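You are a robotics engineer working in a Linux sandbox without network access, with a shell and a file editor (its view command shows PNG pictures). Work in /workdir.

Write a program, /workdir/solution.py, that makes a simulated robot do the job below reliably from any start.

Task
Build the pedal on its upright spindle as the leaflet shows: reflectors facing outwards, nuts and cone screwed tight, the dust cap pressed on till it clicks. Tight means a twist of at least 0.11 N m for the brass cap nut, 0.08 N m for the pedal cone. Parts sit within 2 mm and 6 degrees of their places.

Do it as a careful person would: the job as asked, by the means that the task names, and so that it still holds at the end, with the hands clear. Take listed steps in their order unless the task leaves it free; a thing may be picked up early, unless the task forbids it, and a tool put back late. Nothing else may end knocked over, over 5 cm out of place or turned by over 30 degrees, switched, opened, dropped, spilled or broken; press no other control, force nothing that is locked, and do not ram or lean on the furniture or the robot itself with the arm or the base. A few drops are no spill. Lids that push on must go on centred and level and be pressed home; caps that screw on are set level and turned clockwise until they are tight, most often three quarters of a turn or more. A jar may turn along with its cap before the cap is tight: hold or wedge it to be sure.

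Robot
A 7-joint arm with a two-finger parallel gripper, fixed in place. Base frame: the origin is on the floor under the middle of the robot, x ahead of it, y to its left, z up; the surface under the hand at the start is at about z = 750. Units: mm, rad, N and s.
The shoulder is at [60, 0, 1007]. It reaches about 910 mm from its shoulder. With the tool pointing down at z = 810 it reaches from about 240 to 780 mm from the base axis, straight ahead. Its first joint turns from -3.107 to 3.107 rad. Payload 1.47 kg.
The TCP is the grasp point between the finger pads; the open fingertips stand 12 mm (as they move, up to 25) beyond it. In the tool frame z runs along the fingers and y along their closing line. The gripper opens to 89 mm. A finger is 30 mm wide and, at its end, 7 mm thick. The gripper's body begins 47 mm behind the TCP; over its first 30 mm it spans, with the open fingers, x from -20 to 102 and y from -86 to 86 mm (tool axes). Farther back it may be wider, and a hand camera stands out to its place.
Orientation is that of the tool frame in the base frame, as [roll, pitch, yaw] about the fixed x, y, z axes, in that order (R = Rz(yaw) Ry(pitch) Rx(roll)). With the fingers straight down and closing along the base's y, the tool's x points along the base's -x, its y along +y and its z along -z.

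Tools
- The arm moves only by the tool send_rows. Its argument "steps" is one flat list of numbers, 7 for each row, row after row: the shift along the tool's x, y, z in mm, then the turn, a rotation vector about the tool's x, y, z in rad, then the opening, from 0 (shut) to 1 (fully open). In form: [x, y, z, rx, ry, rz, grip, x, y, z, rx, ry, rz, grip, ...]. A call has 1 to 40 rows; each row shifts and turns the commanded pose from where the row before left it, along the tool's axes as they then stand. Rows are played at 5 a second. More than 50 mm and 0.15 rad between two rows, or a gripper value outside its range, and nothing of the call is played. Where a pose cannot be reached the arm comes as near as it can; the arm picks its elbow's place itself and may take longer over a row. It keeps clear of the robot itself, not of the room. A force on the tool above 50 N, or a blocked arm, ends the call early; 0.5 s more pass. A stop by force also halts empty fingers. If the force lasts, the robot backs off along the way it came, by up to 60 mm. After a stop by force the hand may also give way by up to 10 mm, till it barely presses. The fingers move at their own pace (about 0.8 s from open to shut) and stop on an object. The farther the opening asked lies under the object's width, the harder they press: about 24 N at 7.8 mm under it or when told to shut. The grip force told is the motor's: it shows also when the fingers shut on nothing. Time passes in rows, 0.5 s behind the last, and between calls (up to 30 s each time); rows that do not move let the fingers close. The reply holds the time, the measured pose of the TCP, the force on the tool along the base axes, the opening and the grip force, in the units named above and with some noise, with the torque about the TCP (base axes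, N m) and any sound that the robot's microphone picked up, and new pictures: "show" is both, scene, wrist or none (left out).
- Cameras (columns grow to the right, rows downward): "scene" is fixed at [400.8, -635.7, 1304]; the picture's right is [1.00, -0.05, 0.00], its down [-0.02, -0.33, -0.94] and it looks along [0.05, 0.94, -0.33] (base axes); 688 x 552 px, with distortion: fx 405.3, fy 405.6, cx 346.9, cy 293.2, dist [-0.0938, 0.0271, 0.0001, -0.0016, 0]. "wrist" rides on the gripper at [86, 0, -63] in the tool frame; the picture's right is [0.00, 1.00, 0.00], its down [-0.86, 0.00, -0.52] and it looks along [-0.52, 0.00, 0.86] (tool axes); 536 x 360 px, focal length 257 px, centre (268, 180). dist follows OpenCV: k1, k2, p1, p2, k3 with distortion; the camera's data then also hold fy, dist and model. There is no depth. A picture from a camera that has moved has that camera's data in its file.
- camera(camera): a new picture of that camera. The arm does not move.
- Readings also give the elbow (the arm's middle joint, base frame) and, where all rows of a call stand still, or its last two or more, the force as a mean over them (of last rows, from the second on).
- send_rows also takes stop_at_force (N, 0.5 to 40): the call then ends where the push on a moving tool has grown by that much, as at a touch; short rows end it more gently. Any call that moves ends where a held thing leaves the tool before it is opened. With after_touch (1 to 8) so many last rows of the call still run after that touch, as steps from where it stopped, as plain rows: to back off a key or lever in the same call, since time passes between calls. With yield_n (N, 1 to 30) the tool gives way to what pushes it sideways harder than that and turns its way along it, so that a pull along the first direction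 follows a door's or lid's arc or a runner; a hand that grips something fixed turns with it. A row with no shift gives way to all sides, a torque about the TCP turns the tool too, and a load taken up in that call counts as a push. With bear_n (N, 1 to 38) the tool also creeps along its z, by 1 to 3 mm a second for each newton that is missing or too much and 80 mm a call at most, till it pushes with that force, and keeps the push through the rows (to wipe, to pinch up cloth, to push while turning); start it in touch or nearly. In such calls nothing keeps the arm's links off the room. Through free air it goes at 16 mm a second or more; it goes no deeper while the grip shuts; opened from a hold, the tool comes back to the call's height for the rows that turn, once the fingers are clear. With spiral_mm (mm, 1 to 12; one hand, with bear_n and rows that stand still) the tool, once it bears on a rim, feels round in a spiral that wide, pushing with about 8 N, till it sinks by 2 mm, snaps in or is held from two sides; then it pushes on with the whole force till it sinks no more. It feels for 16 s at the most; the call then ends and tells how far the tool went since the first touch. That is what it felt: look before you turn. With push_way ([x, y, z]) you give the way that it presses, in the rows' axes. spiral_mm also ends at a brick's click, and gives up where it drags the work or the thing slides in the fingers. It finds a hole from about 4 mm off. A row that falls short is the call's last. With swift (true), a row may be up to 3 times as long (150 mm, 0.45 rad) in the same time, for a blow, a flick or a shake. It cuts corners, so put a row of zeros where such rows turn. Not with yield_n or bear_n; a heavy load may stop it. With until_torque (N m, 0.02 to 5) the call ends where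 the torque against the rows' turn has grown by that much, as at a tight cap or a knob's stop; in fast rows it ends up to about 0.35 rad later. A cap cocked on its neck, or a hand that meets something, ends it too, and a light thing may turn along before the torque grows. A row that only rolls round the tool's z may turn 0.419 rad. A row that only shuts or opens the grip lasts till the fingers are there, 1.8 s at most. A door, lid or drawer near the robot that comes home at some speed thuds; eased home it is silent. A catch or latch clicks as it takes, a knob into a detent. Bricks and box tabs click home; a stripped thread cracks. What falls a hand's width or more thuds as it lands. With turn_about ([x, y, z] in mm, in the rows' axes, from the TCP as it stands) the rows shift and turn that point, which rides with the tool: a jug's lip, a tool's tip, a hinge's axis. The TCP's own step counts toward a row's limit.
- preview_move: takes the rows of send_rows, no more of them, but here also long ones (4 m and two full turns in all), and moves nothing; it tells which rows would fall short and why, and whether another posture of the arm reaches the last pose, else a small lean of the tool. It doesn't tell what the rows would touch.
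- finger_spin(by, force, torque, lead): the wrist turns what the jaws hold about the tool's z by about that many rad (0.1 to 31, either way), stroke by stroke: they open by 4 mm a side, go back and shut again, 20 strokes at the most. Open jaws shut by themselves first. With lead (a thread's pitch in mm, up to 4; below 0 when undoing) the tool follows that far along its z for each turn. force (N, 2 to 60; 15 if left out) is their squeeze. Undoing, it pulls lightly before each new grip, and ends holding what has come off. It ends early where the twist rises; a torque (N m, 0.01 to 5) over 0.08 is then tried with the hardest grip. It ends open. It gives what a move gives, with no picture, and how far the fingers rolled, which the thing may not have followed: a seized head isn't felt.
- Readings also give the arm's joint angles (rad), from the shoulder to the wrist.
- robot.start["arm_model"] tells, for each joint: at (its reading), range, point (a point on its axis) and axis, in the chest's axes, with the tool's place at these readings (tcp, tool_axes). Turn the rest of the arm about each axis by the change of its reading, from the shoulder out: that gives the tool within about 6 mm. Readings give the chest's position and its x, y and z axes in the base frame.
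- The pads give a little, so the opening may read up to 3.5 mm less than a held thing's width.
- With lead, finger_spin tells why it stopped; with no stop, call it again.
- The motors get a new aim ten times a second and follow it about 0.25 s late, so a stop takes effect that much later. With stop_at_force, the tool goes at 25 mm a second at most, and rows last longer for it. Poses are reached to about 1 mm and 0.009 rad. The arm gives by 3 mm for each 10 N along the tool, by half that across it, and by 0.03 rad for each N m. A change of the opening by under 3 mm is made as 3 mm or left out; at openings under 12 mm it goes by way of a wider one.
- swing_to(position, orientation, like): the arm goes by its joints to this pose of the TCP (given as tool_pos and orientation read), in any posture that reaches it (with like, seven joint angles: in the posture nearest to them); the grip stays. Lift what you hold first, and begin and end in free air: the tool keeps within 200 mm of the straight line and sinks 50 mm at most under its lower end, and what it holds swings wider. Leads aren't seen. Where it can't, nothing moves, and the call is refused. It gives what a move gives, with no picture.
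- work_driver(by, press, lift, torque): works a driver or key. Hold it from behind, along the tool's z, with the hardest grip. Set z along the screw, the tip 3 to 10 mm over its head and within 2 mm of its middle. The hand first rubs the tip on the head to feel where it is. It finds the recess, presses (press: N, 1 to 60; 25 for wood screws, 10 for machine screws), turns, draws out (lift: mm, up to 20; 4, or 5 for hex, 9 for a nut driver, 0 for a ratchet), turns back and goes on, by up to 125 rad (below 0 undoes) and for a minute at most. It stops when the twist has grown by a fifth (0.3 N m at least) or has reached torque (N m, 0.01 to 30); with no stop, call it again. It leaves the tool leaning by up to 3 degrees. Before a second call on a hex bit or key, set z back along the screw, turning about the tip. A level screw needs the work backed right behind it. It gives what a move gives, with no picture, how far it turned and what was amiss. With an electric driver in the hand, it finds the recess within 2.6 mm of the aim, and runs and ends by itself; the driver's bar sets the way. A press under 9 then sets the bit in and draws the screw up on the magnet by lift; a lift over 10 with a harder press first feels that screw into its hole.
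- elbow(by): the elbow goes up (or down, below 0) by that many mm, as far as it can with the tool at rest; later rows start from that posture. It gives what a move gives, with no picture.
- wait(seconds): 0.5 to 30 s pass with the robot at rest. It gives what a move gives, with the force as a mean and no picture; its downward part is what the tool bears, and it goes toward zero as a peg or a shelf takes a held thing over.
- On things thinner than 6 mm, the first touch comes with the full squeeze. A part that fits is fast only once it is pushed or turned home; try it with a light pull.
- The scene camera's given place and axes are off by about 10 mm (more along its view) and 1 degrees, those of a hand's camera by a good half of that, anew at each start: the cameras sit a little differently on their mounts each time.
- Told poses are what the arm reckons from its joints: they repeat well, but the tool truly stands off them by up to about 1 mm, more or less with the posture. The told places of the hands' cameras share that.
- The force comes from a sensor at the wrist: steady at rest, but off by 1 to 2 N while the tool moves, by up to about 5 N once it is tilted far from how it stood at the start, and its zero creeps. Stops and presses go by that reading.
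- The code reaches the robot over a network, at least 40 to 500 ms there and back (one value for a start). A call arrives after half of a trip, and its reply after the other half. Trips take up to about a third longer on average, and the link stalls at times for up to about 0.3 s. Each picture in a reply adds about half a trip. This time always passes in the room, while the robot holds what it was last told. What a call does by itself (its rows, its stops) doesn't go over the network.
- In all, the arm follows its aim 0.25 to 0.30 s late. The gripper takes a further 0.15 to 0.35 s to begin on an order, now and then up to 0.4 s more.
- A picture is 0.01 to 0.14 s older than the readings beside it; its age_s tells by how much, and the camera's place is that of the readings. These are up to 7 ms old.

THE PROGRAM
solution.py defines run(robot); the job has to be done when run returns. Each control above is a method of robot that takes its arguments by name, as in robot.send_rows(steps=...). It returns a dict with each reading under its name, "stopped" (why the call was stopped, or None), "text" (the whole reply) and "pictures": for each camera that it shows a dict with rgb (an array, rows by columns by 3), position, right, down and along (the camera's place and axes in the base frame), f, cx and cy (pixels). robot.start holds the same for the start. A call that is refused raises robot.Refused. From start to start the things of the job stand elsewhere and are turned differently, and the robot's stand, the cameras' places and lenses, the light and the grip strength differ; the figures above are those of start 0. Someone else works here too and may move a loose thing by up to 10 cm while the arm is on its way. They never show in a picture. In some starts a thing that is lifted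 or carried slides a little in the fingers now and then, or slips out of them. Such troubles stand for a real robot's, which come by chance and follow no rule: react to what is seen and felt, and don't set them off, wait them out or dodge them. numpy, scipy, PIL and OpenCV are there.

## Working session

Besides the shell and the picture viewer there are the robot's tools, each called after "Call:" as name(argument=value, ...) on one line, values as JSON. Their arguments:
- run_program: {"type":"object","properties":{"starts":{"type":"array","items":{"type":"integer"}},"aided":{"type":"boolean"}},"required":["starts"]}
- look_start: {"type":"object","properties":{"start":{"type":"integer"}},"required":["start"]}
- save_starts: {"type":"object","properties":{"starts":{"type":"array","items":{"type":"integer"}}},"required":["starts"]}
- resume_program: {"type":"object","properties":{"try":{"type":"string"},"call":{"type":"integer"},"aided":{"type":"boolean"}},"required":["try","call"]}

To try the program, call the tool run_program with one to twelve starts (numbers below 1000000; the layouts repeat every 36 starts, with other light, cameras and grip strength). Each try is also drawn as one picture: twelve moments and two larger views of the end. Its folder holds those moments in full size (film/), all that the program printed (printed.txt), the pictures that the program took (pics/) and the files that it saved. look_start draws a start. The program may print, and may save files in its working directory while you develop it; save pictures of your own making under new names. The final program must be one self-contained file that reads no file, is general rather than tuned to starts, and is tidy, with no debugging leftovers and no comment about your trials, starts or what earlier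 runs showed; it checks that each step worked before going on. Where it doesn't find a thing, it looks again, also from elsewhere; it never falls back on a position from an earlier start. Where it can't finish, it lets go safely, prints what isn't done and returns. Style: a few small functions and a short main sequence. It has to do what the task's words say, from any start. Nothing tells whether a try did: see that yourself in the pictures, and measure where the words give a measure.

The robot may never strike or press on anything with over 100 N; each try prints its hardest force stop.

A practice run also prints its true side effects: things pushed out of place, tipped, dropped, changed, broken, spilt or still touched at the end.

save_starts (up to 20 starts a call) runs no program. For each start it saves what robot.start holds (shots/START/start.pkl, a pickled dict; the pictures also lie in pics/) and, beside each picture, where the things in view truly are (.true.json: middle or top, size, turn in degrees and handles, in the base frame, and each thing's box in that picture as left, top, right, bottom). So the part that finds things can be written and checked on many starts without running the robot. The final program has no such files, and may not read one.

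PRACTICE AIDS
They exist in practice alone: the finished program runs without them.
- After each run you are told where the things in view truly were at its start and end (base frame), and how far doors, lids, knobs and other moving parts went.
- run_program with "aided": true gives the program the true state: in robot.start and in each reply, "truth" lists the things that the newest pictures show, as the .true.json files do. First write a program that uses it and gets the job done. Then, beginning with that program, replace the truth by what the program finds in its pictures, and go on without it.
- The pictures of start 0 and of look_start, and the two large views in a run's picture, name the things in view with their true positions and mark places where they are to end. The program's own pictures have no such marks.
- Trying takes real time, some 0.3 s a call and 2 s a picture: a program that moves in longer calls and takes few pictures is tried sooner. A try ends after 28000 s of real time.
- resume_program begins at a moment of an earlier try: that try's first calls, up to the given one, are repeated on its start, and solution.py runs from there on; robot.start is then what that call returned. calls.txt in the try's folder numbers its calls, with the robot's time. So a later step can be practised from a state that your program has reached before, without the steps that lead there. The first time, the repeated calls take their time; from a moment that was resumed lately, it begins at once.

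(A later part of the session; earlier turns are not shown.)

```bash
cd /workdir && cat src/d_shapes.py src/e_arm.py
```

```text
# ---------------------------------------------------------------- the fixture and the parts

def solid(half_x, half_y, top, x=0.0, y=0.0, rounded=False):
    """Points all over a box, or a cylinder, that stands on the bench."""
    axes = [np.linspace(-half, half, int(half / 1.6) + 2) for half in (half_x, half_y, top / 2)]
    points = np.stack(np.meshgrid(*axes), axis=-1).reshape(-1, 3)
    points = points[(abs(points) > np.array([half_x, half_y, top / 2]) - 0.1).any(1)]
    if rounded:
        points[:, :2] /= np.maximum(norm(points[:, :2], axis=1, keepdims=True) / half_x, 1)
    return points + [x, y, top / 2]


def column(radius, top, x=0.0, y=0.0):
    return solid(radius, radius, top, x, y, rounded=True)


SPINDLE_TOP = 133.0
ROD_AT = 31.0

EYE = rim(19.35, 26, at=(128, 0))
JIG_EDGES = np.vstack([
    both_ends(edge((30, 14), (30, 53), 5, -1, FAR_SIDE), edge((30, -53), (30, -14), 5, -1, FAR_SIDE),
              edge((27, 56.5), (-27, 56.5), 5, -1, FAR_SIDE),
              rim(3.9, 7.8, 1, (22, 48)), rim(3.9, 7.8, 1, (22, -48))),
    edge((35, -10.26), (70, -11.2), 26), edge((70, 11.2), (35, 10.26), 26),
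    EYE[EYE[:, 3] > -0.7], rim(7.3, 26, -1, (128, 0)),
    rim(4.3, 30.7, 1, (83.1, 18.1)), rim(4.3, 30.7, 1, (83.1, -18.1))])
SPINDLE_EDGES = np.vstack([post(5.08, 75, 119, -1), rim(3.75, 132.8, -1, sort=FAR_SIDE)])
JIG_PATCHES = [
    band("metal", 10, 26, 52, 14), band("shade", 10, 26, 52, 14), band("wood", 5, 44, 70, 7),
    band("steel", 26, 20, 7, at=50), band("shade", 30, 6, 12, at=83),
    ("steel", 26, 148, lambda x, y: abs(np.hypot(x - 128, y) - 13) < 4),
    ("wood", 10, 135, lambda x, y: (abs(x - 80) < 38) & (abs(abs(y) - 45) < 18))]
JIG_SOLIDS = [np.vstack([solid(30, 56.5, 4.5), *(column(4, 8, x, y) for x in (-22, 22) for y in (-48, 48))]),
              solid(17, 46, 42), column(5, SPINDLE_TOP),
              solid(60, 15, 26, 60), solid(12, 24.5, 15, 83), solid(8, 24.5, 32, 83), column(19.5, 26, 128)]
LEAFLET_PATCHES = [
    band("steel", 20, 6, 200, at=10), band("wood", 0, 6, 200, at=-10),
    ("steel", 15, 210, lambda x, y: (abs(x - 8) < 6) & (abs(abs(y) - 200) < 8)),
    ("wood", 0, 230, lambda x, y: (abs(x) < 6) & (abs(abs(y) - 220) < 8))]
LEAFLET_SOLID = np.array([
    (x - 2, y, z) for z in np.arange(0, 270, 7.5) for x in np.linspace(0.51 * z, 197 - 0.22 * z, 20)
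    for y in (np.linspace(-212, 212, 57) if x == 0.51 * z else (-212, 212))])
PEDAL_SOLID = solid(13, 45, 125)


def angles(end, step):
    return tuple(np.radians(np.arange(0, end, step)))


ROUND = (0.0,)
EITHER_WAY = (0, np.pi)
CROSSWISE = (np.pi / 2, -np.pi / 2)


@dataclass
class Handle:
    """Where fingers take a part: the fingertips' height, and the tool's yaws.

    A stance is the hand's lean, and how far the middle of the fingertips stands past the part.
    """
    width: float
    z: float
    yaws: tuple = angles(360, 15)
    x: float = 0.0
    stances: tuple = ((0, 0), (0, 6), (0, -6), (0, 12), (0, -12), (0.12, -12), (-0.12, 12), (0.12, -6),
                      (-0.12, 6), (0.2, 14), (-0.2, -14), (0.4, 14), (-0.4, -14), (0.6, 14), (0.8, 14))
    y: float = 0.0


@dataclass(eq=False)
class Kind:
    """A kind of part, as it stands or lies on the bench.

    It is put to use by a handle in its first stance; the spare handles only serve to shift it.
    Its patches are tried at all its turns, and its edges then at these guesses further on.
    A fallen part becomes another kind, which settles at tilt, when its x is turned downward.
    The edges of a round part on its side are given as it would stand.
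    """
    name: str
    handles: list
    spares: list
    solid: np.ndarray
    edges: np.ndarray
    patches: list
    turns: tuple = ROUND
    guesses: tuple = ROUND
    lacks: np.ndarray = None
    becomes: "Kind" = None
    tilt: np.ndarray = None
    on_side: bool = False

    @property
    def upright(self):
        return self.becomes.upright if self.becomes else self

    @property
    def edge_frame(self):
        return self.tilt if self.on_side else np.eye(4)


def bar_edges(top):
    return both_ends(edge((44.25, -8), (44.25, 8), top), edge((40, 12.33), (16, 12.33), top),
                     edge((-16, 12.33), (-40, 12.33), top))


def bar_patches(top):
    return [band("metal", top, 19, 10, at=23), band("metal", top, 19, 10, at=-23),
            ("wood", top - 2, 50, lambda x, y: (abs(x) < 44) & (abs(y - 19) < 3)),
            ("wood", top - 2, 50, lambda x, y: (abs(x) < 44) & (abs(y + 19) < 3)),
            ("wood", top - 2, 56, lambda x, y: (abs(abs(x) - 51) < 3) & (abs(y) < 12))]


ROD_EDGES = both_ends(post(2.35, 25, 78, 0, (ROD_AT, 0))[::3])
CAGE = Kind(
    "ball cage", [Handle(19.1, 2)], [], column(9.6, 7),
    np.vstack([rim(9.56, 7), rim(5.76, 7)]),
    [ring("brass", 6.5, 6.2, 9), ring("shade", 6, 0, 3.5), ring("light", 7, 6.2, 8.5),
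     ring("wood", 4, 14, 17)])
FRAME = Kind(
    "frame", [Handle(66.7, 60, CROSSWISE)],
    [Handle(25, 2, EITHER_WAY), Handle(4.7, 50, x=ROD_AT), Handle(4.7, 50, x=-ROD_AT)],
    np.vstack([solid(44.3, 12.3, 4), column(12.6, 12),
               column(2.4, 83, ROD_AT), column(2.4, 83, -ROD_AT)]),
    np.vstack([bar_edges(3.3), rim(5.3, 12.2, -1), rim(12.65, 12.2, sort=FAR_SIDE), ROD_EDGES]),
    bar_patches(4), angles(180, 4))
BARREL = Kind(
    "barrel", [Handle(19, 35)], [], column(9.5, 57),
    np.vstack([rim(9.3, 56.8, sort=FAR_SIDE), rim(9.52, 56.2, sort=NEAR_SIDE),
               rim(5.5, 55.7, -1, sort=FAR_SIDE), rim(6.6, 56.8, -1, sort=NEAR_SIDE)]),
    [ring("steel", 56.8, 6.5, 9), ring("hole", 56, 0, 3.5), ring("wood", 56.8, 12.5, 16)])
BLOCK = Kind(
    "rubber block", [Handle(23.5, 44, EITHER_WAY)], [Handle(23, 40, CROSSWISE)], solid(12, 12, 66),
    np.vstack([rim(2.6, 65.9, -1), both_ends(edge((11, -8), (11, 8), 65.9),
                                             edge((8, 11), (-8, 11), 65.9))]),
    [band("dark", 65.9, 10, 10), band("rubber", 35, 10, 10), band("rubber", 5, 9, 9),
     band("wood", 65.9, 19, 19, 4)], angles(90, 4), angles(90, 15))
PLATE = Kind(
    "end plate", [Handle(24.8, 1.2, EITHER_WAY)], [Handle(24.8, 6.7)],
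    np.vstack([solid(44.3, 12.4, 3.5), column(12.4, 12)]),
    np.vstack([bar_edges(3.5), both_ends(rim(2.3, 3.5, -1, (ROD_AT, 0))), rim(5.3, 8.8, -1),
               rim(12.4, 12.2, sort=FAR_SIDE)]),
    bar_patches(4), angles(180, 4), lacks=ROD_EDGES)
NUT = Kind(
    "cap nut", [Handle(14.5, 2.5, stances=((0, -9),))], [Handle(14.5, 2.5), Handle(14.5, 6.7)],
    column(7.3, 13),
    np.vstack([rim(4.75, 13.1), post(7.27, 1, 9), rim(7.27, 9.3, sort=FAR_SIDE),
               rim(7.27, 0, sort=NEAR_SIDE)]),
    [ring("light", 13, 0, 3), ring("brass", 9, 2, 6.3), ring("wood", 5, 10.5, 13)])
CONE = Kind(
    "cone", [Handle(19, 3.5)], [Handle(19, 6.7)], column(9.5, 11),
    np.vstack([rim(9.3, 10.2, sort=FAR_SIDE), rim(3.85, 10.2, -1), rim(9.3, 0, -1, sort=NEAR_SIDE)]),
    [ring("metal", 10.5, 4.5, 8.5), ring("hole", 10, 0, 2.5), ring("shade", 10.5, 4.5, 8.5),
     ring("wood", 6, 13.5, 17)])
CAP = Kind(
    "dust cap", [Handle(30.6, 14)], [], column(15.3, 32),
    rim(14.7, 27.9),
    [ring("steel", 30, 0, 6), ring("steel", 29, 6, 13), ring("wood", 28, 19, 23)])
KIT = {FRAME: 1, PLATE: 1, BLOCK: 2, CAP: 1, BARREL: 1, CAGE: 2, NUT: 2, CONE: 1}


# ---------------------------------------------------------------- parts that have fallen

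def tipping(width, z, ways, x=0.0):
    """Handles for a hand that leans toward these ways, with its camera above or below it."""
    return [Handle(width, z, tuple(np.add(ways, np.pi * (lean < 0))), x,
                   ((lean, np.sign(lean) * max(15 - (z - 1) / abs(np.sin(lean)), 0)),))
            for lean in (0.95, -0.6)]


def lying(kind, length, radius, edges, patches, ways=EITHER_WAY, guesses=ROUND, on_side=True):
    """A part on its side, with its foot toward x."""
    spares = [Handle(2 * radius, radius - 5, EITHER_WAY), Handle(2 * radius, 6.7, EITHER_WAY),
              Handle(length, 6.7, CROSSWISE)]
    return Kind(f"lying {kind.name}", tipping(2 * radius, radius - 3, ways), spares,
                solid(length / 2, radius, 2 * radius), edges, patches, angles(180, 6), guesses, None, kind,
                pose(length / 2, 0, radius, pitch=-np.pi / 2), on_side)


def inverted(side, edges, patches):
    """A round part on its head, which first has to be laid on its side."""
    kind, (half_length, _, radius) = side.becomes, side.tilt[:3, 3]
    return Kind(f"inverted {kind.name}", tipping(2 * radius, half_length - 2, angles(360, 15)),
                [Handle(2 * radius, 5)], kind.solid, edges, patches, becomes=side,
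                tilt=pose(radius, 0, half_length, pitch=-np.pi / 2))


def drum(radius, length, shade=0):
    """The edges of a cylinder as it is seen from its side."""
    return np.vstack([post(radius, 1, length, shade),
                      rim(radius, 0, sort=NEAR_SIDE), rim(radius, length, sort=NEAR_SIDE)])


def rods(z, low, high):
    """A patch: a stretch of the lying frame's two rods."""
    return "metal", z, 52, lambda x, y: (x > low) & (x < high) & (abs(abs(y) - ROD_AT) < 1.6)


FRAME_TILT = pose(41, 0, 14.4, pitch=-1.716) @ pose(yaw=np.pi / 2)
LYING_FRAME = Kind(
    "lying frame", tipping(66.7, 3.7, ROUND, -12), [Handle(66.7, 2, EITHER_WAY, 8)],
    carry(FRAME_TILT, FRAME.solid),
    np.vstack([both_ends(post(2.35, 12, 80, 0, (ROD_AT, 0)), edge((40, 12.33), (-40, 12.33), 0)[::2])]),
    [band("metal", 14, 2, 40, at=39), band("metal", 14, 4, 8, at=33), rods(5, -38, -5), rods(10, -5, 28),
     band("wood", 0, 25, 22, at=-15), band("wood", 0, 3, 40, at=-50)],
    angles(360, 4), becomes=FRAME, tilt=FRAME_TILT, on_side=True)
LYING_NUT = lying(NUT, 13, 7.27, np.vstack([drum(7.27, 9.3), rim(4.75, 13.1, sort=NEAR_SIDE)]),
                  [ring("brass", 7, 0, 5), ring("wood", 7, 12, 14.5)], ROUND, angles(360, 20))
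LYING_CAP = lying(CAP, 31.5, 15.3, np.vstack([post(15.3, 1, 27), rim(15.3, 0, sort=NEAR_SIDE),
                                              rim(14.7, 27.9, sort=NEAR_SIDE)]),
                  [band("steel", 15, 11, 9), band("wood", 15, 28, 24, 4)], ROUND, angles(360, 20))
INVERTED_PLATE = Kind(
    "inverted end plate", [tipping(24.8, 8, (way,), -20 * np.cos(way))[0] for way in EITHER_WAY],
    [Handle(24.8, 5, EITHER_WAY)], solid(44.3, 12.4, 12),
    np.vstack([bar_edges(12.2), both_ends(rim(2.3, 12.2, -1, (ROD_AT, 0))), rim(5.3, 12.2, -1)]),
    bar_patches(12), angles(180, 4), becomes=PLATE,
    tilt=pose(44.25, 0, 12.2, pitch=np.pi + 1.24) @ pose(44.25))
FALLEN = [
    LYING_FRAME, LYING_NUT, LYING_CAP, INVERTED_PLATE,
    lying(BLOCK, 66, 11.7,
          both_ends(edge((33, -9), (33, 9), 23, -1, FAR_SIDE), edge((33, -9), (33, 9), 0, -1, NEAR_SIDE),
                    edge((31, 11.3), (-31, 11.3), 23, 0, FAR_SIDE)[::2],
                    edge((31, 11.3), (-31, 11.3), 0, 0, NEAR_SIDE)[::2]),
          [band("rubber", 23, 29, 8), band("rubber", 3, 29, 8), band("wood", 12, 47, 25, 4)],
          on_side=False),
    lying(BARREL, 57, 9.5, drum(9.5, 56.8), [band("steel", 9.5, 25, 5), band("wood", 9.5, 38, 17, 4)]),
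    lying(CONE, 10.4, 9.4, drum(9.4, 10.2, -1),
          [band("metal", 9.5, 3.5, 7), band("shade", 9.5, 3.5, 7), band("wood", 9.5, 13, 15, 3)],
          guesses=angles(180, 30)),
    lying(CAGE, 7, 9.5, drum(9.5, 7),
          [band("shiny", 14, 2.5, 6), band("light", 17, 2, 5), band("wood", 19, 7.6, 13, 2),
           band("wood", 9.5, 11, 15, 3)], guesses=angles(180, 30)),
    inverted(LYING_NUT, np.vstack([rim(7.27, 13), rim(2.4, 13, -1)]),
             [ring("brass", 13, 3.5, 6.3), ring("shade", 13, 0, 1.5), ring("wood", 9, 10.5, 13)]),
    inverted(LYING_CAP, np.vstack([rim(15.3, 31.5), rim(13.5, 31.5)]),
             [ring("metal", 31, 0, 14), ring("wood", 31, 19, 23)])]

# ---------------------------------------------------------------- the arm

FULL_WIDTH = 88.8
SHOULDER = np.array([60.0, 0.0, 1007.0])
LONGEST = 640.0
CAMERA = np.array([86.0, 0.0, -63.0])


class Trouble(Exception):
    """A step that did not work."""


class Lost(Trouble):
    """The part is not in the fingers, or not where it was thought to be."""


def tip_of(width):
    """How far the fingertips stand beyond the TCP at this opening."""
    return np.sqrt(55 ** 2 - (width / 2 - 9) ** 2) - 30


def bearing(point):
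    return np.arctan2(point[1] - SHOULDER[1], point[0] - SHOULDER[0])


def wrist_of(tool):
    """Where the wrist's middle joint is: behind the hand, and off its axis toward the robot."""
    behind = carry(tool, [0, 0, -247])
    aside = np.cross(tool[:3, 2], np.cross([*SHOULDER[:2], BENCH] - behind, tool[:3, 2]))
    return behind + 76 * aside / norm(aside)


def twist_of(tool):
    """The wrist's turn in this pose, from where the camera is on the far side."""
    return wrap(np.arctan2(tool[0, 1], -tool[1, 1]) - bearing(wrist_of(tool)))


def lean_of(tool):
    return np.arctan2(tool[2, 0], -tool[2, 2])


def stretch_of(tool):
    return norm(wrist_of(tool) - SHOULDER)


def in_reach(tool):
    return 150 < stretch_of(tool) < LONGEST and abs(twist_of(tool)) < 2.6


def within_reach(tool, longest=LONGEST):
    """The pose, drawn toward the robot as far as it takes to be reached."""
    for _ in range(60):
        if stretch_of(tool) <= longest:
            break
        tool = pose(*(pose(yaw=bearing(tool[:3, 3]))[:2, 0] * -5)) @ tool
    return tool


def route(start, goal, step):
    """Poses along a line as straight as the reach allows, the wrist turning the way it can."""
    turn = twist_of(goal) - twist_of(start) + wrap(bearing(wrist_of(goal)) - bearing(wrist_of(start)))
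    tilt = Rotation.from_matrix((pose(yaw=turn) @ start)[:3, :3].T @ goal[:3, :3]).as_rotvec()
    way = (goal - start)[:3, 3]
    longest = max(LONGEST, stretch_of(start), stretch_of(goal)) + 1

    def between(share):
        tool = pose(yaw=share * turn) @ start
        tool[:3, :3] = tool[:3, :3] @ Rotation.from_rotvec(share * tilt).as_matrix()
        tool[:3, 3] = start[:3, 3] + share * way
        return within_reach(tool, longest)

    least = int(max(norm(way) / step, (abs(turn) + norm(tilt)) / 0.145)) + 1
    for count in (least, 2 * least, 4 * least):
        poses = [between(share) for share in np.arange(1, count + 1) / count]
        if norm(np.diff([start, *poses], axis=0)[:, :3, 3], axis=1).max() < 48:
            break
    return poses


def overhead(point, height, yaw):
    """The tool's pose with the camera at that height, looking steeply down at a point."""
    for lean in (0.25, 0.1, 0, 0.45, 0.65):
        back = height * np.tan(0.35 - lean)
        eye = point[0] + back * np.cos(yaw), point[1] + back * np.sin(yaw), BENCH + height
        tool = tool_pose(eye, yaw, lean) @ pose(*-CAMERA)
        cramped = norm((wrist_of(tool) - SHOULDER)[:2]) < 255
        if in_reach(tool) and not (cramped and lean in (0.25, 0.1)):
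            break
    return within_reach(tool)


def clearance(tool, width, points):
    """The least distance from the hand, with its fingers that far apart, to these points."""
    half, tip = width / 2, tip_of(width)
    boxes = np.array([
        (-15, 15, half, half + 7, tip - 48, tip), (-11.5, 11.5, half, half + 10.5, tip - 48, tip - 3),
        (-8, 8, half, half + 15.5, tip - 48, tip - 6), (-15, 15, half, half + 15.5, tip - 48, tip - 35),
        (-12, 12, half, half + 32, tip - 58, tip - 45), (-10, 10, 0, half + 48, -90, min(tip - 58, -47)),
        (-10, 10, half, half + 48, -50, tip - 58), (-25, 25, 0, 52, -80, -47),
        (-40, 40, 0, 52, -330, -80), (30, 104, 0, 16, -120, -58), (-58, -30, 0, 18, -118, -78)])
    local = carry(inverse(tool), points)
    local[:, 1] = abs(local[:, 1])
    near = (local > boxes[:, ::2].min(0) - 12) & (local < boxes[:, 1::2].max(0) + 12)
    local = local[near.all(1), None]
    gaps = np.maximum(np.maximum(boxes[:, ::2] - local, local - boxes[:, 1::2]), 0)
    return min(norm(gaps, axis=2).min(initial=12), norm(points - wrist_of(tool), axis=1).min(initial=99) - 60)


def off_bench(tool, width):
    """The pose, raised as far as the fingertips need to clear the bench."""
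    tips = carry(tool, [(x, 0, tip_of(width)) for x in (-15, 15)])
    return raised(tool, max(BENCH + 1 - tips[:, 2].min(), 0))


class Arm:
    """Moves the tool to poses in the base frame, and keeps track of the commanded one."""

    def __init__(self, robot):
        self.robot = robot
        self.camera = camera_of(robot.start)
        self.mount = np.zeros(6)
        self.width = FULL_WIDTH
        self.held = 0.0
        self.clicks = 0
        self.note(robot.start)

    def note(self, reply):
        self.reply = reply
        self.tool = tool_of(reply)
        self.aim = self.tool.copy()
        self.force = np.array(reply["contact_force"], float)
        self.clicks += bool(re.search("heard:.*(click|snap)", reply.get("text", "")))
        if reply["opening"] < max(self.held - 4, self.held / 3):
            self.held = 0.0
            raise Lost("the part slipped out of the fingers")
        return reply

    def play(self, poses, widths=None, **options):
        """Sends one row for each pose. Returns why the call was stopped, or None.

        What the tool misses the last pose by corrects the commanded pose, so that it cannot drift.
        """
        path = [self.aim, *poses]
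        widths = widths or [self.width] * len(poses)
        steps = []
        for last, this, width in zip(path, poses, widths):
            row = inverse(last) @ this
            steps += [*row[:3, 3], *Rotation.from_matrix(row[:3, :3]).as_rotvec(),
                      width / FULL_WIDTH]
        self.width = widths[-1]
        stopped = self.note(self.robot.send_rows(steps=np.round(steps, 6).tolist(), **options))["stopped"]
        row = re.search(r"row (\d+).*on the row's line", stopped or "")
        if row:
            last, this = path[int(row[1]) - 1:int(row[1]) + 1]
            way = (this - last)[:3, 3]
            self.aim = pose(*way * ((self.tool - this)[:3, 3] @ way) / (way @ way + 1e-9)) @ this
        elif not stopped:
            self.aim = path[-1] + 0.3 * (self.tool - path[-1]) * [0, 0, 0, 1]
        return stopped

    def move(self, goal, step=40.0, rest=0, **options):
        """Goes to a pose and stays there for some rows. Returns why it was stopped, or None."""
        poses = route(self.aim, goal, step) + [goal] * rest
        while len(poses) > 40:
            stopped = self.play(poses[:36], **{k: v for k, v in options.items() if k != "show"})
            if stopped:
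                return stopped
            poses = poses[36:]
        return self.play(poses, **options)

    def go(self, goal, **options):
        """A move through free air."""
        stopped = self.move(goal, **options)
        if stopped:
            raise Trouble(f"the arm was stopped: {stopped}")
        turn = Rotation.from_matrix(goal[:3, :3].T @ self.tool[:3, :3]).magnitude()
        if norm((self.tool - goal)[:3, 3]) > 2 or turn > 0.012:
            self.aim = self.tool.copy()

    def lower(self, start, depths, force):
        """Goes to a pose and down through these depths, till it pushes with that force."""
        return self.play([raised(start, -depth) for depth in (0, 0, *depths)], stop_at_force=force)

    def grip(self, width):
        self.held = 0.0
        self.play([self.aim] * 3, [width] * 3)

    def hold(self, width, known=True):
        """Closes the fingers on a part of this width, or less wide if it is not known."""
        self.grip(max(width - 10, 0) if known else 0)
        if not known:
            width = max(self.reply["opening"], 6)
        if not -4 < self.reply["opening"] - width < 3:
            raise Lost("the fingers did not close on the part")
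        self.held = width

    def look(self, goal=None):
        """Goes to the pose, comes to rest and takes a wrist picture."""
        self.go(self.aim if goal is None else goal, rest=1, show="wrist")
        view = View(self.reply, self.camera, self.mount)
        half = self.reply["opening"] / 2
        tip = tip_of(2 * half)
        for side in (-1, 1):
            view.hide(carry(self.tool, [(x, side * y, z) for x in (-16, 16) for y, z in (
                (half + 1, tip + 1), (half + 9, tip + 1), (half + 1, -45), (half + 20, -45))]))
        return view

    def straighten(self):
        """Brings the elbow back over the line from the shoulder to the wrist."""
        joints = self.reply["joint angles"]
        if abs(joints[2]) > 0.3:
            like = [bearing(self.tool[:3, 3]), joints[1], 0, joints[3], 0, joints[5],
                    -twist_of(self.tool)]
            try:
                self.note(self.robot.swing_to(position=self.reply["tool_pos"],
                                              orientation=self.reply["orientation"],
                                              like=[float(angle) for angle in like]))
            except self.robot.Refused:
                pass
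```

```bash
cd /workdir && cat src/f_bench.py
```

```text
# ---------------------------------------------------------------- finding things

HOVER = 150.0
LANE = 110.0
MARGIN = 2.0


def mounted_jig(values, view):
    """The values are the fixture's x, y, z and yaw, and then the camera's mount."""
    view.remount(values[4:])
    return pose(*values[:4])


def spot_jig(view, centre):
    """Rough values for the fixture and the mount from one view, or None."""
    yaws = np.radians(np.arange(-90, 90, 4))
    for _, rough in match([view], JIG_PATCHES, centre, 220, 300, 4, yaws)[:3]:
        for score, place in match([view], JIG_PATCHES, rough, 8, 8, 2, yaws[20:26] / 2)[:1]:
            values, share = fit([view], JIG_EDGES, mounted_jig,
                                [*place[:3, 3], heading(place), *np.zeros(6)],
                                [10, 10, 0, 0.1, 0, 0, 25, 0, 0, 0], 4, (5, 4, 3, 2, 1.5))
            view.remount(np.zeros(6))
            if score > 0.65 and share > 0.45:
                return values
    return None


def calibrate(arm, values):
    """Fits the fixture and the camera's mount to views from all round the spindle."""
    spindle, yaw = pose(*values[:3]), bearing(values)
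    arm.go(tool_pose(carry(spindle, [0, 0, 310]), yaw))
    arm.straighten()
    views = [arm.look(tool_pose(carry(spindle, [0, 0, z]), yaw + twist, lean)) for twist, z, lean in (
        (0, 310, 0), (0.8, 185, 0.3), (1.6, 270, 0), (1.6, 175, 0), (0, 175, 0),
        (-0.8, 195, -0.4), (-1.6, 175, 0), (-1.6, 270, 0))]
    spread = [10, 10, 0, 0.03, 8, 8, 12, 0.015, 0.015, 0.015]
    for some in (views[0:3:2] + views[7:], views):
        values, _ = fit(some, JIG_EDGES, mounted_jig, values, spread, 18, (4, 3, 2, 1.5))
    values, share = fit(views, np.vstack([JIG_EDGES, SPINDLE_EDGES]), mounted_jig, values, spread)
    return values if share > 0.35 else None


def find_jig(arm):
    """Looks over the bench till the fixture shows, and calibrates the camera on it."""
    first = np.clip(bearing(arm.tool[:3, 3]), -0.6, 0.6)
    ways = sorted((-1.0, -0.5, 0, 0.5, 1.0), key=lambda way: abs(way - first))
    for distance, height in ((540, 420), (620, 400), (440, 400)):
        for way in ways:
            centre = pose(*SHOULDER[:2], BENCH, way) @ pose(distance)
            values = spot_jig(arm.look(overhead(centre[:2, 3], height, way)), centre)
            arm.straighten()
            values = None if values is None else calibrate(arm, values)
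            if values is not None:
                arm.mount = values[4:]
                return pose(*values[:4])
    raise Trouble("the fixture was not found")


def find_leaflet(views, jig):
    found = match(views, LEAFLET_PATCHES, jig @ pose(155), 60, 200, 3, np.radians(np.arange(-9, 10)))
    if not found or found[0][0] < 0.6:
        raise Trouble("the leaflet was not found")
    return found[0][1]


@dataclass(eq=False)
class Part:
    kind: Kind
    place: np.ndarray


def overlap(part, other):
    """Whether two parts would stand in each other."""
    if apart(part.place, other.place) > 100:
        return False
    plans = [carry(p.place, p.kind.solid[p.kind.solid[:, 2] < 13])[::3, :2] for p in (part, other)]
    near = norm(plans[0][:, None] - plans[1], axis=2) < 3
    return max(near.any(0).mean(), near.any(1).mean()) > 0.3


def refine(views, kind, rough, guesses):
    """A part's pose by its edges, and the share of them that agree: less if it seems off the bench."""
    values, share = max((fit(views, kind.edges, lambda values, _: pose(*values) @ kind.edge_frame,
                             [*rough[:3, 3], heading(rough) + guess],
                             [2, 2, 1, 0.2 * (kind.turns != ROUND)], 3, (2.5, 2, 1.5, 1.5))
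                         for guess in guesses), key=lambda result: result[1])
    doubt = ramp(abs(values[2] - rough[2, 3]), 3, 6)
    return pose(*values[:2], rough[2, 3], values[3]), share * (1 - doubt / 2)


def agreement(views, shape, place):
    return fit(views, shape, lambda *_: place, [0], [0], 0, (1.5,))[1]


def face_shows(views, place, material, x, ys, zs, unseen=0.0):
    """How much a face that looks along a pose's x shows a material, in the best of the views."""
    face = carry(place, [[(x, y, z) for y in ys for z in zs]])
    return max([view.shows(material, face).mean()
                for view in views if carry(inverse(place), view.eye)[0] > x + 8.5], default=unseen)


def facing_reflector(views, place):
    """A block's pose, turned so that its x points out of the reflector; None if that is unseen."""
    sides = [place @ pose(yaw=yaw) for yaw in angles(360, 90)]
    orange = [face_shows(views, side, "orange", 11.5, (-4, 0, 4), range(16, 52, 4)) for side in sides]
    return sides[np.argmax(orange)] if max(orange) > 0.25 else None


def facing_mouth(views, place):
    """A lying cap's pose, with its x out of the open end: the closed one mirrors the bench."""
    return min((place @ pose(yaw=yaw) for yaw in EITHER_WAY), key=lambda end: face_shows(
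        views, end, "wood", 15.75, range(-6, 7, 2), range(9, 22, 2), unseen=0.5))


def identify(views, place, known, sought):
    """The part, other than the known ones, that close views show at about this place, or None.

    In doubt it is one of the kinds that are sought.
    """
    best, best_merit = None, 0.38
    for kind in [*KIT, *FALLEN]:
        for score, rough in match(views, kind.patches, pose(*place[:3, 3]), 16, 16, 1, kind.turns)[:1]:
            if score > 0.7 and not any(overlap(Part(kind, rough), part) for part in known):
                found, share = refine(views, kind, rough, kind.guesses)
                if kind is LYING_CAP:
                    found, share = refine(views, kind, facing_mouth(views, found), ROUND)
                if kind.lacks is not None:
                    share *= 1 - agreement(views, kind.lacks, found)
                if kind is BLOCK:
                    found = facing_reflector(views, found)
                merit = score * share * (1 if kind.upright in sought else 0.85)
                if found is not None and merit > best_merit:
                    best, best_merit = Part(kind, found), merit
    return best


class Bench:
    """What is known of the fixture, the leaflet and the loose parts, and the ways between them."""

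    def __init__(self, arm):
        self.arm = arm
        self.jig = find_jig(arm)
        self.leaflet = None
        self.wanted = dict(KIT)
        self.parts = []
        self.grasp = None
        self.margin = MARGIN
        self.askew = cycle((0.6, -0.6, 0))
        self.remedies = cycle((shift, drag))
        self.first_views = self.overview()
        self.leaflet = find_leaflet(self.first_views[:7], self.jig)
        self.survey([self.masked(view) for view in self.first_views[:7]])

    def obstacles(self, loose=True, pedal=False):
        """Points all over what the hand has to keep clear of."""
        jig = JIG_SOLIDS + [PEDAL_SOLID] * (pedal or self.wanted[FRAME] == 0)
        return np.vstack([carry(self.jig, np.vstack(jig)), carry(self.leaflet, LEAFLET_SOLID),
                          *(carry(part.place, part.kind.solid) for part in self.parts if loose)])

    def in_lane(self, tool):
        """The pose, drawn back to where the hand can turn freely in front of the leaflet."""
        x, _, z = carry(inverse(self.jig), tool[:3, 3])
        back = max(x - LANE, 0) * (z < 295)
        rise = max(280 - z, 0) * (abs(lean_of(tool)) > 0.7)
        return within_reach(pose(*-back * self.jig[:2, 0], rise) @ tool)

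    def travel(self, goal):
        """Goes from one pose above the work to another, keeping clear of the leaflet."""
        arm = self.arm
        for stop in (self.in_lane(arm.aim), self.in_lane(goal)):
            if not np.allclose(stop, arm.aim, atol=0.02):
                arm.go(stop)
        arm.straighten()
        if norm(goal - arm.aim) > 2:
            arm.go(goal)

    def look(self, goal):
        self.travel(goal)
        return self.masked(self.arm.look(goal))

    def masked(self, view):
        """The view without what the fixture and the leaflet cover in it."""
        for body in JIG_SOLIDS + [PEDAL_SOLID] * (self.wanted[FRAME] == 0):
            view.hide(carry(self.jig, body), behind=True)
        if self.leaflet is not None:
            view.hide(carry(self.leaflet, LEAFLET_SOLID), behind=True)
        return view

    def sweep(self, askew):
        """Views of the whole working area from above, with the camera turned by askew."""
        yaw = heading(self.jig) + askew
        side = -1 if carry(inverse(self.jig), self.arm.tool[:3, 3])[1] > 0 else 1
        spots = [(200, -340, 420), (40, -380, 350), (50, -190, 350), (50, 0, 350), (50, 190, 350),
                 (40, 380, 350), (200, 340, 420)]
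        return [self.look(overhead(carry(self.jig, [x, side * y, 0]), height, yaw))
                for x, y, height in spots]

    def overview(self):
        """Views of the working area, and of the fixture from all round: the same ones each time."""
        self.arm.width, above = FULL_WIDTH, carry(self.jig, [50, 0, HOVER + 35])
        return self.sweep(0) + [self.look(self.in_lane(tool_pose(above, bearing(above) + twist) @ pose(60)))
                                for twist in (-2.4, -1.2, 0, 1.2, 2.4)]

    def close_views(self, place):
        """Three views of a spot on the bench, from all round."""
        above = place[0, 3], place[1, 3], BENCH + HOVER + 25
        for lean in (0, 0.2, 0.4, 0.6):
            upright = pose(*above, bearing(above), -lean)
            if stretch_of(upright @ pose(roll=np.pi)) < LONGEST + 20:
                break
        twists = (2.1, 0, -2.1) if twist_of(self.arm.tool) > 0 else (-2.1, 0, 2.1)
        return [self.look(self.in_lane(upright @ pose(yaw=twist, roll=np.pi))) for twist in twists]

    def missing(self, kind):
        return self.wanted[kind] - sum(part.kind.upright is kind for part in self.parts)

    def spots(self, views, kind):
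        """Where the views seem to show parts of a kind within the arm's reach, and how clearly."""
        found = match(views, kind.patches, self.jig @ pose(20), 270, 680, 2, kind.turns)
        return [(score, Part(kind, place)) for score, place in found
                if score > 0.6 and 200 < norm((place[:3, 3] - SHOULDER)[:2]) < 920][:8]

    def survey(self, views):
        """Finds the loose parts that are not, or no longer, where they were known to be."""
        spots = [spot for _, spot in sorted(
            (item for kind in [*KIT, *FALLEN] if self.wanted[kind.upright] for item in self.spots(views, kind)),
            key=lambda item: 0.1 * (item[1].kind in FALLEN) - item[0])]
        self.parts = [part for part in self.parts if any(
            spot.kind is part.kind and apart(spot.place, part.place) < 8 for spot in spots)]
        seen = []
        for spot in spots:
            if (self.missing(spot.kind.upright) > 0 and not any(overlap(spot, part) for part in self.parts)
                    and all(apart(spot.place, place) > 12 for place in seen)):
                seen.append(spot.place)
                self.inspect(spot.place)

    def inspect(self, place):
        """Looks closely at a spot, and notes the part that stands there. Returns the views."""
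        views, sought = self.close_views(place), [kind for kind in KIT if self.missing(kind) > 0]
        part = identify(views, place, self.parts, sought)
        NOTE("inspect", carry(inverse(self.jig), place[:3, 3]), part and (part.kind.name, carry(inverse(self.jig), part.place[:3, 3]), heading(part.place)))
        if part:
            self.parts.append(part)
        return views

    def strays(self):
        """The shapes of what has come to lie somewhere since the start, and is no known part."""
        views = self.overview()
        built = PEDAL_SOLID if self.wanted[FRAME] == 0 else CAGE.solid + [0, 0, 33]
        for place, body in [(self.jig, built), *((part.place, part.kind.solid) for part in self.parts)]:
            for view in views:
                view.hide(carry(place, body + 2 * np.sign(body - body.mean(0))))
        return lumps(views, self.first_views, self.jig @ pose(-200, -560, 1), (480, 1120, 110))
```

```bash
cd /workdir && cat src/g_hand.py
```

```text
# ---------------------------------------------------------------- taking and setting down

class Misfit(Trouble):
    """The part is in the fingers, but cannot be fitted as it is held."""


@dataclass
class Grasp:
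    """A way to take a part. Once it is taken, hold is the part's pose in the tool's frame."""
    kind: Kind
    handle: Handle
    tool: np.ndarray
    opening: float
    in_sight: bool = True
    hold: np.ndarray = None


def room_for(bench, tool, opening, points):
    """How far the hand keeps from these points at a pose, or 0 if it cannot get there."""
    if not (in_reach(tool) and in_reach(raised(tool, 90))):
        return 0
    points = points[norm((points - tool[:3, 3])[:, :2], axis=1) < 330]
    room = clearance(tool, opening, points)
    hover = within_reach(raised(tool, HOVER))
    way = [raised(tool, 12), raised(tool, 30), raised(tool, 80),
           *(hover + share * (bench.in_lane(hover) - hover) for share in (0, 0.3, 0.6))]
    return room * (room > MARGIN and all(clearance(step, opening, points) > MARGIN for step in way))


def in_sight(tool, part, points):
    """Whether the camera sees a part past these points."""
    middle = carry(part.place, part.kind.edges[:, :3].mean(0))
    way = carry(tool, CAMERA) - middle
    way /= norm(way)
    along = (points - middle) @ way
    return not ((along > 16) & (norm(np.cross(points - middle, way), axis=1) < 7)).any()


def grasps_of(part, to_fit):
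    """All the ways to take a part, with their costs. There is one stance to fit it in."""
    for rank, handle in enumerate(part.kind.handles + part.kind.spares * (not to_fit)):
        spot, width = carry(part.place, [handle.x, handle.y, handle.z]), handle.width
        for (lean, inset), yaw in product(handle.stances[:1 if to_fit else None], handle.yaws):
            tool = tool_pose(spot, heading(part.place) + yaw, lean) @ pose(inset, 0, -tip_of(width))
            cost = 0.5 * abs(twist_of(tool)) + 3 * abs(lean) + 0.1 * abs(inset) + np.log1p(rank)
            for gap in (7, 4, 2.5):
                yield cost, gap - 1, Grasp(part.kind, handle, off_bench(tool, width), width + 2 * gap)


def plan_grasp(bench, part, points, to_fit):
    """The grasp that keeps best clear of the points, or None."""
    best, best_merit = None, -np.inf
    for cost, enough, grasp in sorted(grasps_of(part, to_fit), key=lambda item: item[0] - item[1]):
        if enough - cost <= best_merit:
            break
        room = room_for(bench, grasp.tool, grasp.opening, points)
        if room > bench.margin:
            grasp.in_sight = part.kind in KIT and in_sight(grasp.tool, part, points)
            merit = min(room, enough) - cost - 2 * (not grasp.in_sight)
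            if merit > best_merit:
                best, best_merit = grasp, merit
    return best


def sighted(view, kind, place, level, upright, turns=(0,)):
    """The pose of a part that a view shows near a place, and the share of its edges that agree.

    Level and upright tell how far it may have moved in those directions.
    """
    spin = 0.05 * (kind in (FRAME, PLATE))
    off, share = max((fit([view], kind.edges, lambda values, _: place @ pose(*values), [0, 0, 0, turn],
                          [level, level, upright, spin], 3, (2.5, 2, 1.5, 1.5))
                      for turn in (turns if spin else (0,))), key=lambda result: result[1])
    NOTE("sighted", kind.name, off, share)
    return place @ pose(*off), share


def measure_hold(view, grasp, level, upright, turns=(0,)):
    """Notes how a view shows the part in the fingers. Returns whether it does show it."""
    place, share = sighted(view, grasp.kind, view.tool @ grasp.hold, level, upright, turns)
    if share > 0.2:
        grasp.hold = inverse(view.tool) @ place
    return share > 0.2


def work_free(bench):
    """Lifts the held part gently, and draws it away from the fixture for as long as it is caught."""
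    arm = bench.arm
    away = bench.jig[:2, 1] * np.sign(carry(inverse(bench.jig), arm.tool[:3, 3])[1])
    for _ in range(4):
        if not arm.move(raised(arm.aim, 40), step=5, stop_at_force=6):
            return
        arm.move(pose(*15 * away, -3) @ arm.tool, step=5, stop_at_force=6)
    raise Lost("the part is caught")


def take(bench, part, grasp):
    """Grips a part, measures how it sits in the fingers, and lifts it."""
    arm, width, place = bench.arm, grasp.handle.width, part.place
    arm.width = grasp.opening
    bench.travel(within_reach(raised(grasp.tool, HOVER)))
    bench.parts.remove(part)
    arm.go(raised(grasp.tool, 90))
    NOTE("take", part.kind.name, carry(inverse(bench.jig), place[:3, 3]), "lean", lean_of(grasp.tool), grasp.opening - width, grasp.in_sight)
    if arm.move(raised(grasp.tool, 3), stop_at_force=5):
        bench.margin = min(bench.margin + 1.5, 5)
        raise Lost("something was in the way of the fingers")
    bench.margin = MARGIN
    view = arm.look(grasp.tool)
    if grasp.in_sight:
        place, share = sighted(view, part.kind, place, 2, 0)
        if share < 0.2 or norm((place - part.place)[:3, 3]) > 4:
            raise Lost("the part is no longer where it stood")
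    arm.hold(width, known=part.kind.edges is not None)
    if len(part.kind.turns) == 1:
        place = pose(*place[:3, 3], heading(arm.tool))
    grasp.hold = inverse(arm.tool) @ place
    grasp.hold[1, 3] -= carry(grasp.hold, [grasp.handle.x, grasp.handle.y, 0])[1]
    if grasp.in_sight:
        measure_hold(arm.look(), grasp, 2, 0)
    if part.kind.edges is None:
        work_free(bench)
    bench.grasp = grasp
    arm.go(raised(arm.aim, 90))
    arm.go(within_reach(raised(arm.aim, HOVER - 90)))


def let_go(bench, opening=0):
    """Opens the fingers, at least till they are free, and rises clear of the work."""
    arm = bench.arm
    free = arm.reply["opening"] + 6 if arm.reply["gripper_force"] > 4 else arm.width
    arm.grip(min(max(opening, free), FULL_WIDTH))
    bench.grasp = None
    rise = max(BENCH + HOVER + 28 - arm.aim[2, 3], 0)
    arm.go(raised(arm.aim, min(rise, 90)))
    if rise > 90:
        arm.go(within_reach(raised(arm.aim, rise - 90)))


def free_place(bench, grasp):
    """A pose on the bench where the held part can be set down and taken again."""
    here, points = bench.arm.tool @ grasp.hold, bench.obstacles(pedal=True)
    low = points[points[:, 2] < BENCH + 100, :2]
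    spots = [carry(bench.jig, [x, side * y, 0]) for x in range(-80, 81, 20)
             for y in range(130, 371, 20) for side in (-1, 1)]
    spots.sort(key=lambda spot: 0.1 * norm((spot - here[:3, 3])[:2]) + 0.2 * abs(norm(spot[:2]) - 520)
               - min(norm(low - spot[:2], axis=1).min(), 110))
    for spot in spots[:40]:
        places = [pose(*spot, yaw) for yaw in np.radians(np.arange(0, 360, 30))]
        for place in sorted(places, key=lambda place: abs(twist_of(place @ inverse(grasp.hold)))):
            tool = off_bench(place @ inverse(grasp.hold), grasp.handle.width)
            if (room_for(bench, tool, grasp.opening, points) > 10
                    and plan_grasp(bench, Part(grasp.kind, place), points, to_fit=True)):
                return place
    raise Trouble("there is no free place on the bench")


def set_down(bench):
    """Sets the held part down on a free place, and looks at how it stands there."""
    arm, grasp = bench.arm, bench.grasp
    place = free_place(bench, grasp)
    goal = off_bench(place @ inverse(grasp.hold), grasp.handle.width)
    bench.travel(within_reach(raised(goal, HOVER)))
    arm.go(raised(goal, 90))
    arm.lower(raised(goal, 90), np.r_[np.arange(10, 80, 10), np.arange(80, 95, 1.5)], 4)
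    NOTE("set down", (arm.tool - goal)[:3, 3])
    let_go(bench, grasp.opening)
    bench.inspect(place)


def tip_over(bench):
    """Sets a fallen part down with the end to which the fingers point at the bottom."""
    grasp = bench.grasp
    half_turn = pose(yaw=np.pi * (inverse(grasp.hold)[0, 2] < 0))
    grasp.hold, grasp.kind = grasp.hold @ half_turn @ grasp.kind.tilt, grasp.kind.becomes
    set_down(bench)


def plan_drag(bench, top, points):
    """The way out of a corner for a part with this top, and the pose to press on it in."""
    low = points[points[:, 2] < top[2] + 25, :2]
    way = max((pose(yaw=yaw)[:3, 0] for yaw in angles(360, 15)), key=lambda way: sum(
        np.log(norm(low - (top + far * way)[:2], axis=1).min() + 1) for far in (4, 8, 16, 32, 48)))
    best, best_merit = None, -np.inf
    stances = (0, 0), (0, -5), (0, 5), (0, -10), (0, 10), (0.3, 12), (-0.3, -12), (0.6, 13), (-0.6, -13)
    for (lean, inset), aside, yaw in product(stances, (0, -3, 3), angles(360, 15)):
        tool = tool_pose(top, yaw, lean) @ pose(inset, aside, -tip_of(0))
        cost = 3 * abs(lean) + 0.2 * (abs(inset) + 2 * abs(aside) + abs(twist_of(tool)))
        if 4 - cost > best_merit and room_for(bench, tool, 0, points):
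            room = min(room_for(bench, pose(*far * way) @ tool, 0, points) for far in (0, 20, 40))
            if room and min(room, 4) - cost > best_merit:
                best, best_merit = tool, min(room, 4) - cost
    return way, best


def drag(bench, part):
    """Draws a part out of a corner, with the shut fingertips on its top."""
    arm = bench.arm
    bench.parts.remove(part)
    way, tool = plan_drag(bench, carry(part.place, [0, 0, part.kind.solid[:, 2].max()]), bench.obstacles())
    if tool is None or part.kind is FRAME:
        raise Trouble(f"there is no room for the fingers at the {part.kind.name}")
    NOTE("drag", part.kind.name, bench.jig[:3, :3].T @ way, wrap(heading(tool) - heading(bench.jig)), carry(inverse(tool), part.place[:3, 3]))
    arm.width = 0.0
    bench.travel(within_reach(raised(tool, HOVER)))
    arm.go(raised(tool, 90))
    arm.lower(raised(tool, 90), np.r_[np.arange(10, 85, 10), np.arange(85, 114)], 2)
    arm.move(pose(*40 * way) @ arm.aim, step=4, bear_n=4, push_way=(-tool[2, :3]).tolist())
    arm.go(raised(arm.tool, 20))
    let_go(bench)
    bench.inspect(pose(*34 * way) @ part.place)


def shift(bench, part, depth=0):
    """Moves a part to a free place, or else a neighbour that is in the way."""
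    grasp = plan_grasp(bench, part, bench.obstacles(), to_fit=False)
    if grasp:
        take(bench, part, grasp)
        return set_down(bench)
    others = sorted((other for other in bench.parts if other is not part),
                    key=lambda other: apart(other.place, part.place))
    for count in range(1, min(len(others), 4) + 1):
        rest = [carry(other.place, other.kind.solid) for other in others[count:] + [part]]
        if depth < 2 and plan_grasp(bench, part, np.vstack([bench.obstacles(False), *rest]), False):
            return shift(bench, others[count - 1], depth + 1)
    return drag(bench, part)


def stray_part(lump, points):
    """A lump as a part, with handles where the fingers close on much of it and on none of the points."""
    place = pose(*(lump.min(0) + lump.max(0))[:2] / 2, lump[:, 2].min() - 1)
    shape, points = lump - place[:3, 3], points[norm(points - place[:3, 3], axis=1) < 120] - place[:3, 3]
    rated = []
    for spot, yaw, inset in product(shape[::len(shape) // 40 + 1], angles(180, 15), (0, -10, 10)):
        tips = pose(*spot[:2], max(spot[2] - 6, 1), yaw) @ pose(inset)
        x, y, z = carry(inverse(tips), shape).T
        between = (abs(x) < 17) & (abs(y) < 25) & (z > -2)
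        width, tips = np.ptp(y[between]) + 2, tips @ pose(y=(y[between].min() + y[between].max()) / 2)
        pad = (between & (abs(x) < 13) & (z > 0) & (z < 20)).sum() / width
        if pad > 4 and not (abs(carry(inverse(tips), points) - [0, 0, 25]) < [15, width / 2, 25]).all(1).any():
            rated.append((min(pad / 16, 1) - norm(spot - shape.mean(0)) / 100,
                          Handle(width, tips[2, 3], (yaw, yaw + np.pi), tips[0, 3], ((0, 0),), tips[1, 3])))
    handles = [handle for _, handle in sorted(rated, key=lambda item: -item[0])]
    return Part(Kind("stray part", handles, [], shape, None, [], EITHER_WAY), place)


def recover_stray(bench):
    """Looks for a part that lies on or against something, and moves it to where it can lie flat."""
    count = len(bench.parts)
    for lump in bench.strays():
        NOTE("lump", len(lump), carry(inverse(bench.jig), lump.mean(0)), np.ptp(lump, axis=0))
        views = bench.inspect(pose(*(lump.min(0) + lump.max(0))[:2] / 2, BENCH))
        lump = lump[may_be_filled(views, lump[:, None])[:, 0]]
        if len(bench.parts) > count:
            return True
        if len(lump) > 40:
            bench.parts.append(stray_part(lump, bench.obstacles()))
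            next(bench.remedies)(bench, bench.parts[-1])
            break
    return False


def clear_round_fixture(bench):
    """Shifts the parts that the growing pedal would keep the hand from."""
    points = bench.obstacles(loose=False, pedal=True)
    for _ in range(12):
        hemmed = [part for part in bench.parts if apart(part.place, bench.jig) < 170
                  and part.kind is not FRAME and not plan_grasp(bench, part, points, to_fit=True)]
        if not hemmed:
            break
        shift(bench, hemmed[0])


def fetch(bench, kind):
    """Takes a part of this kind in the way that it is fitted."""
    for _ in range(10):
        parts = sorted((part for part in bench.parts if part.kind.upright is kind),
                       key=lambda part: apart(part.place, bench.jig))
        if not parts:
            if recover_stray(bench):
                continue
            raise Lost(f"the {kind.name} was not found")
        for part in parts:
            grasp = plan_grasp(bench, part, bench.obstacles(), to_fit=True)
            if grasp:
                take(bench, part, grasp)
                if part.kind is kind:
                    return
                tip_over(bench)
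                break
        else:
            free = [part for part in parts if plan_grasp(bench, part, bench.obstacles(), to_fit=False)]
            shift(bench, (free or parts)[0])
    raise Trouble(f"the {kind.name} could not be taken")
```

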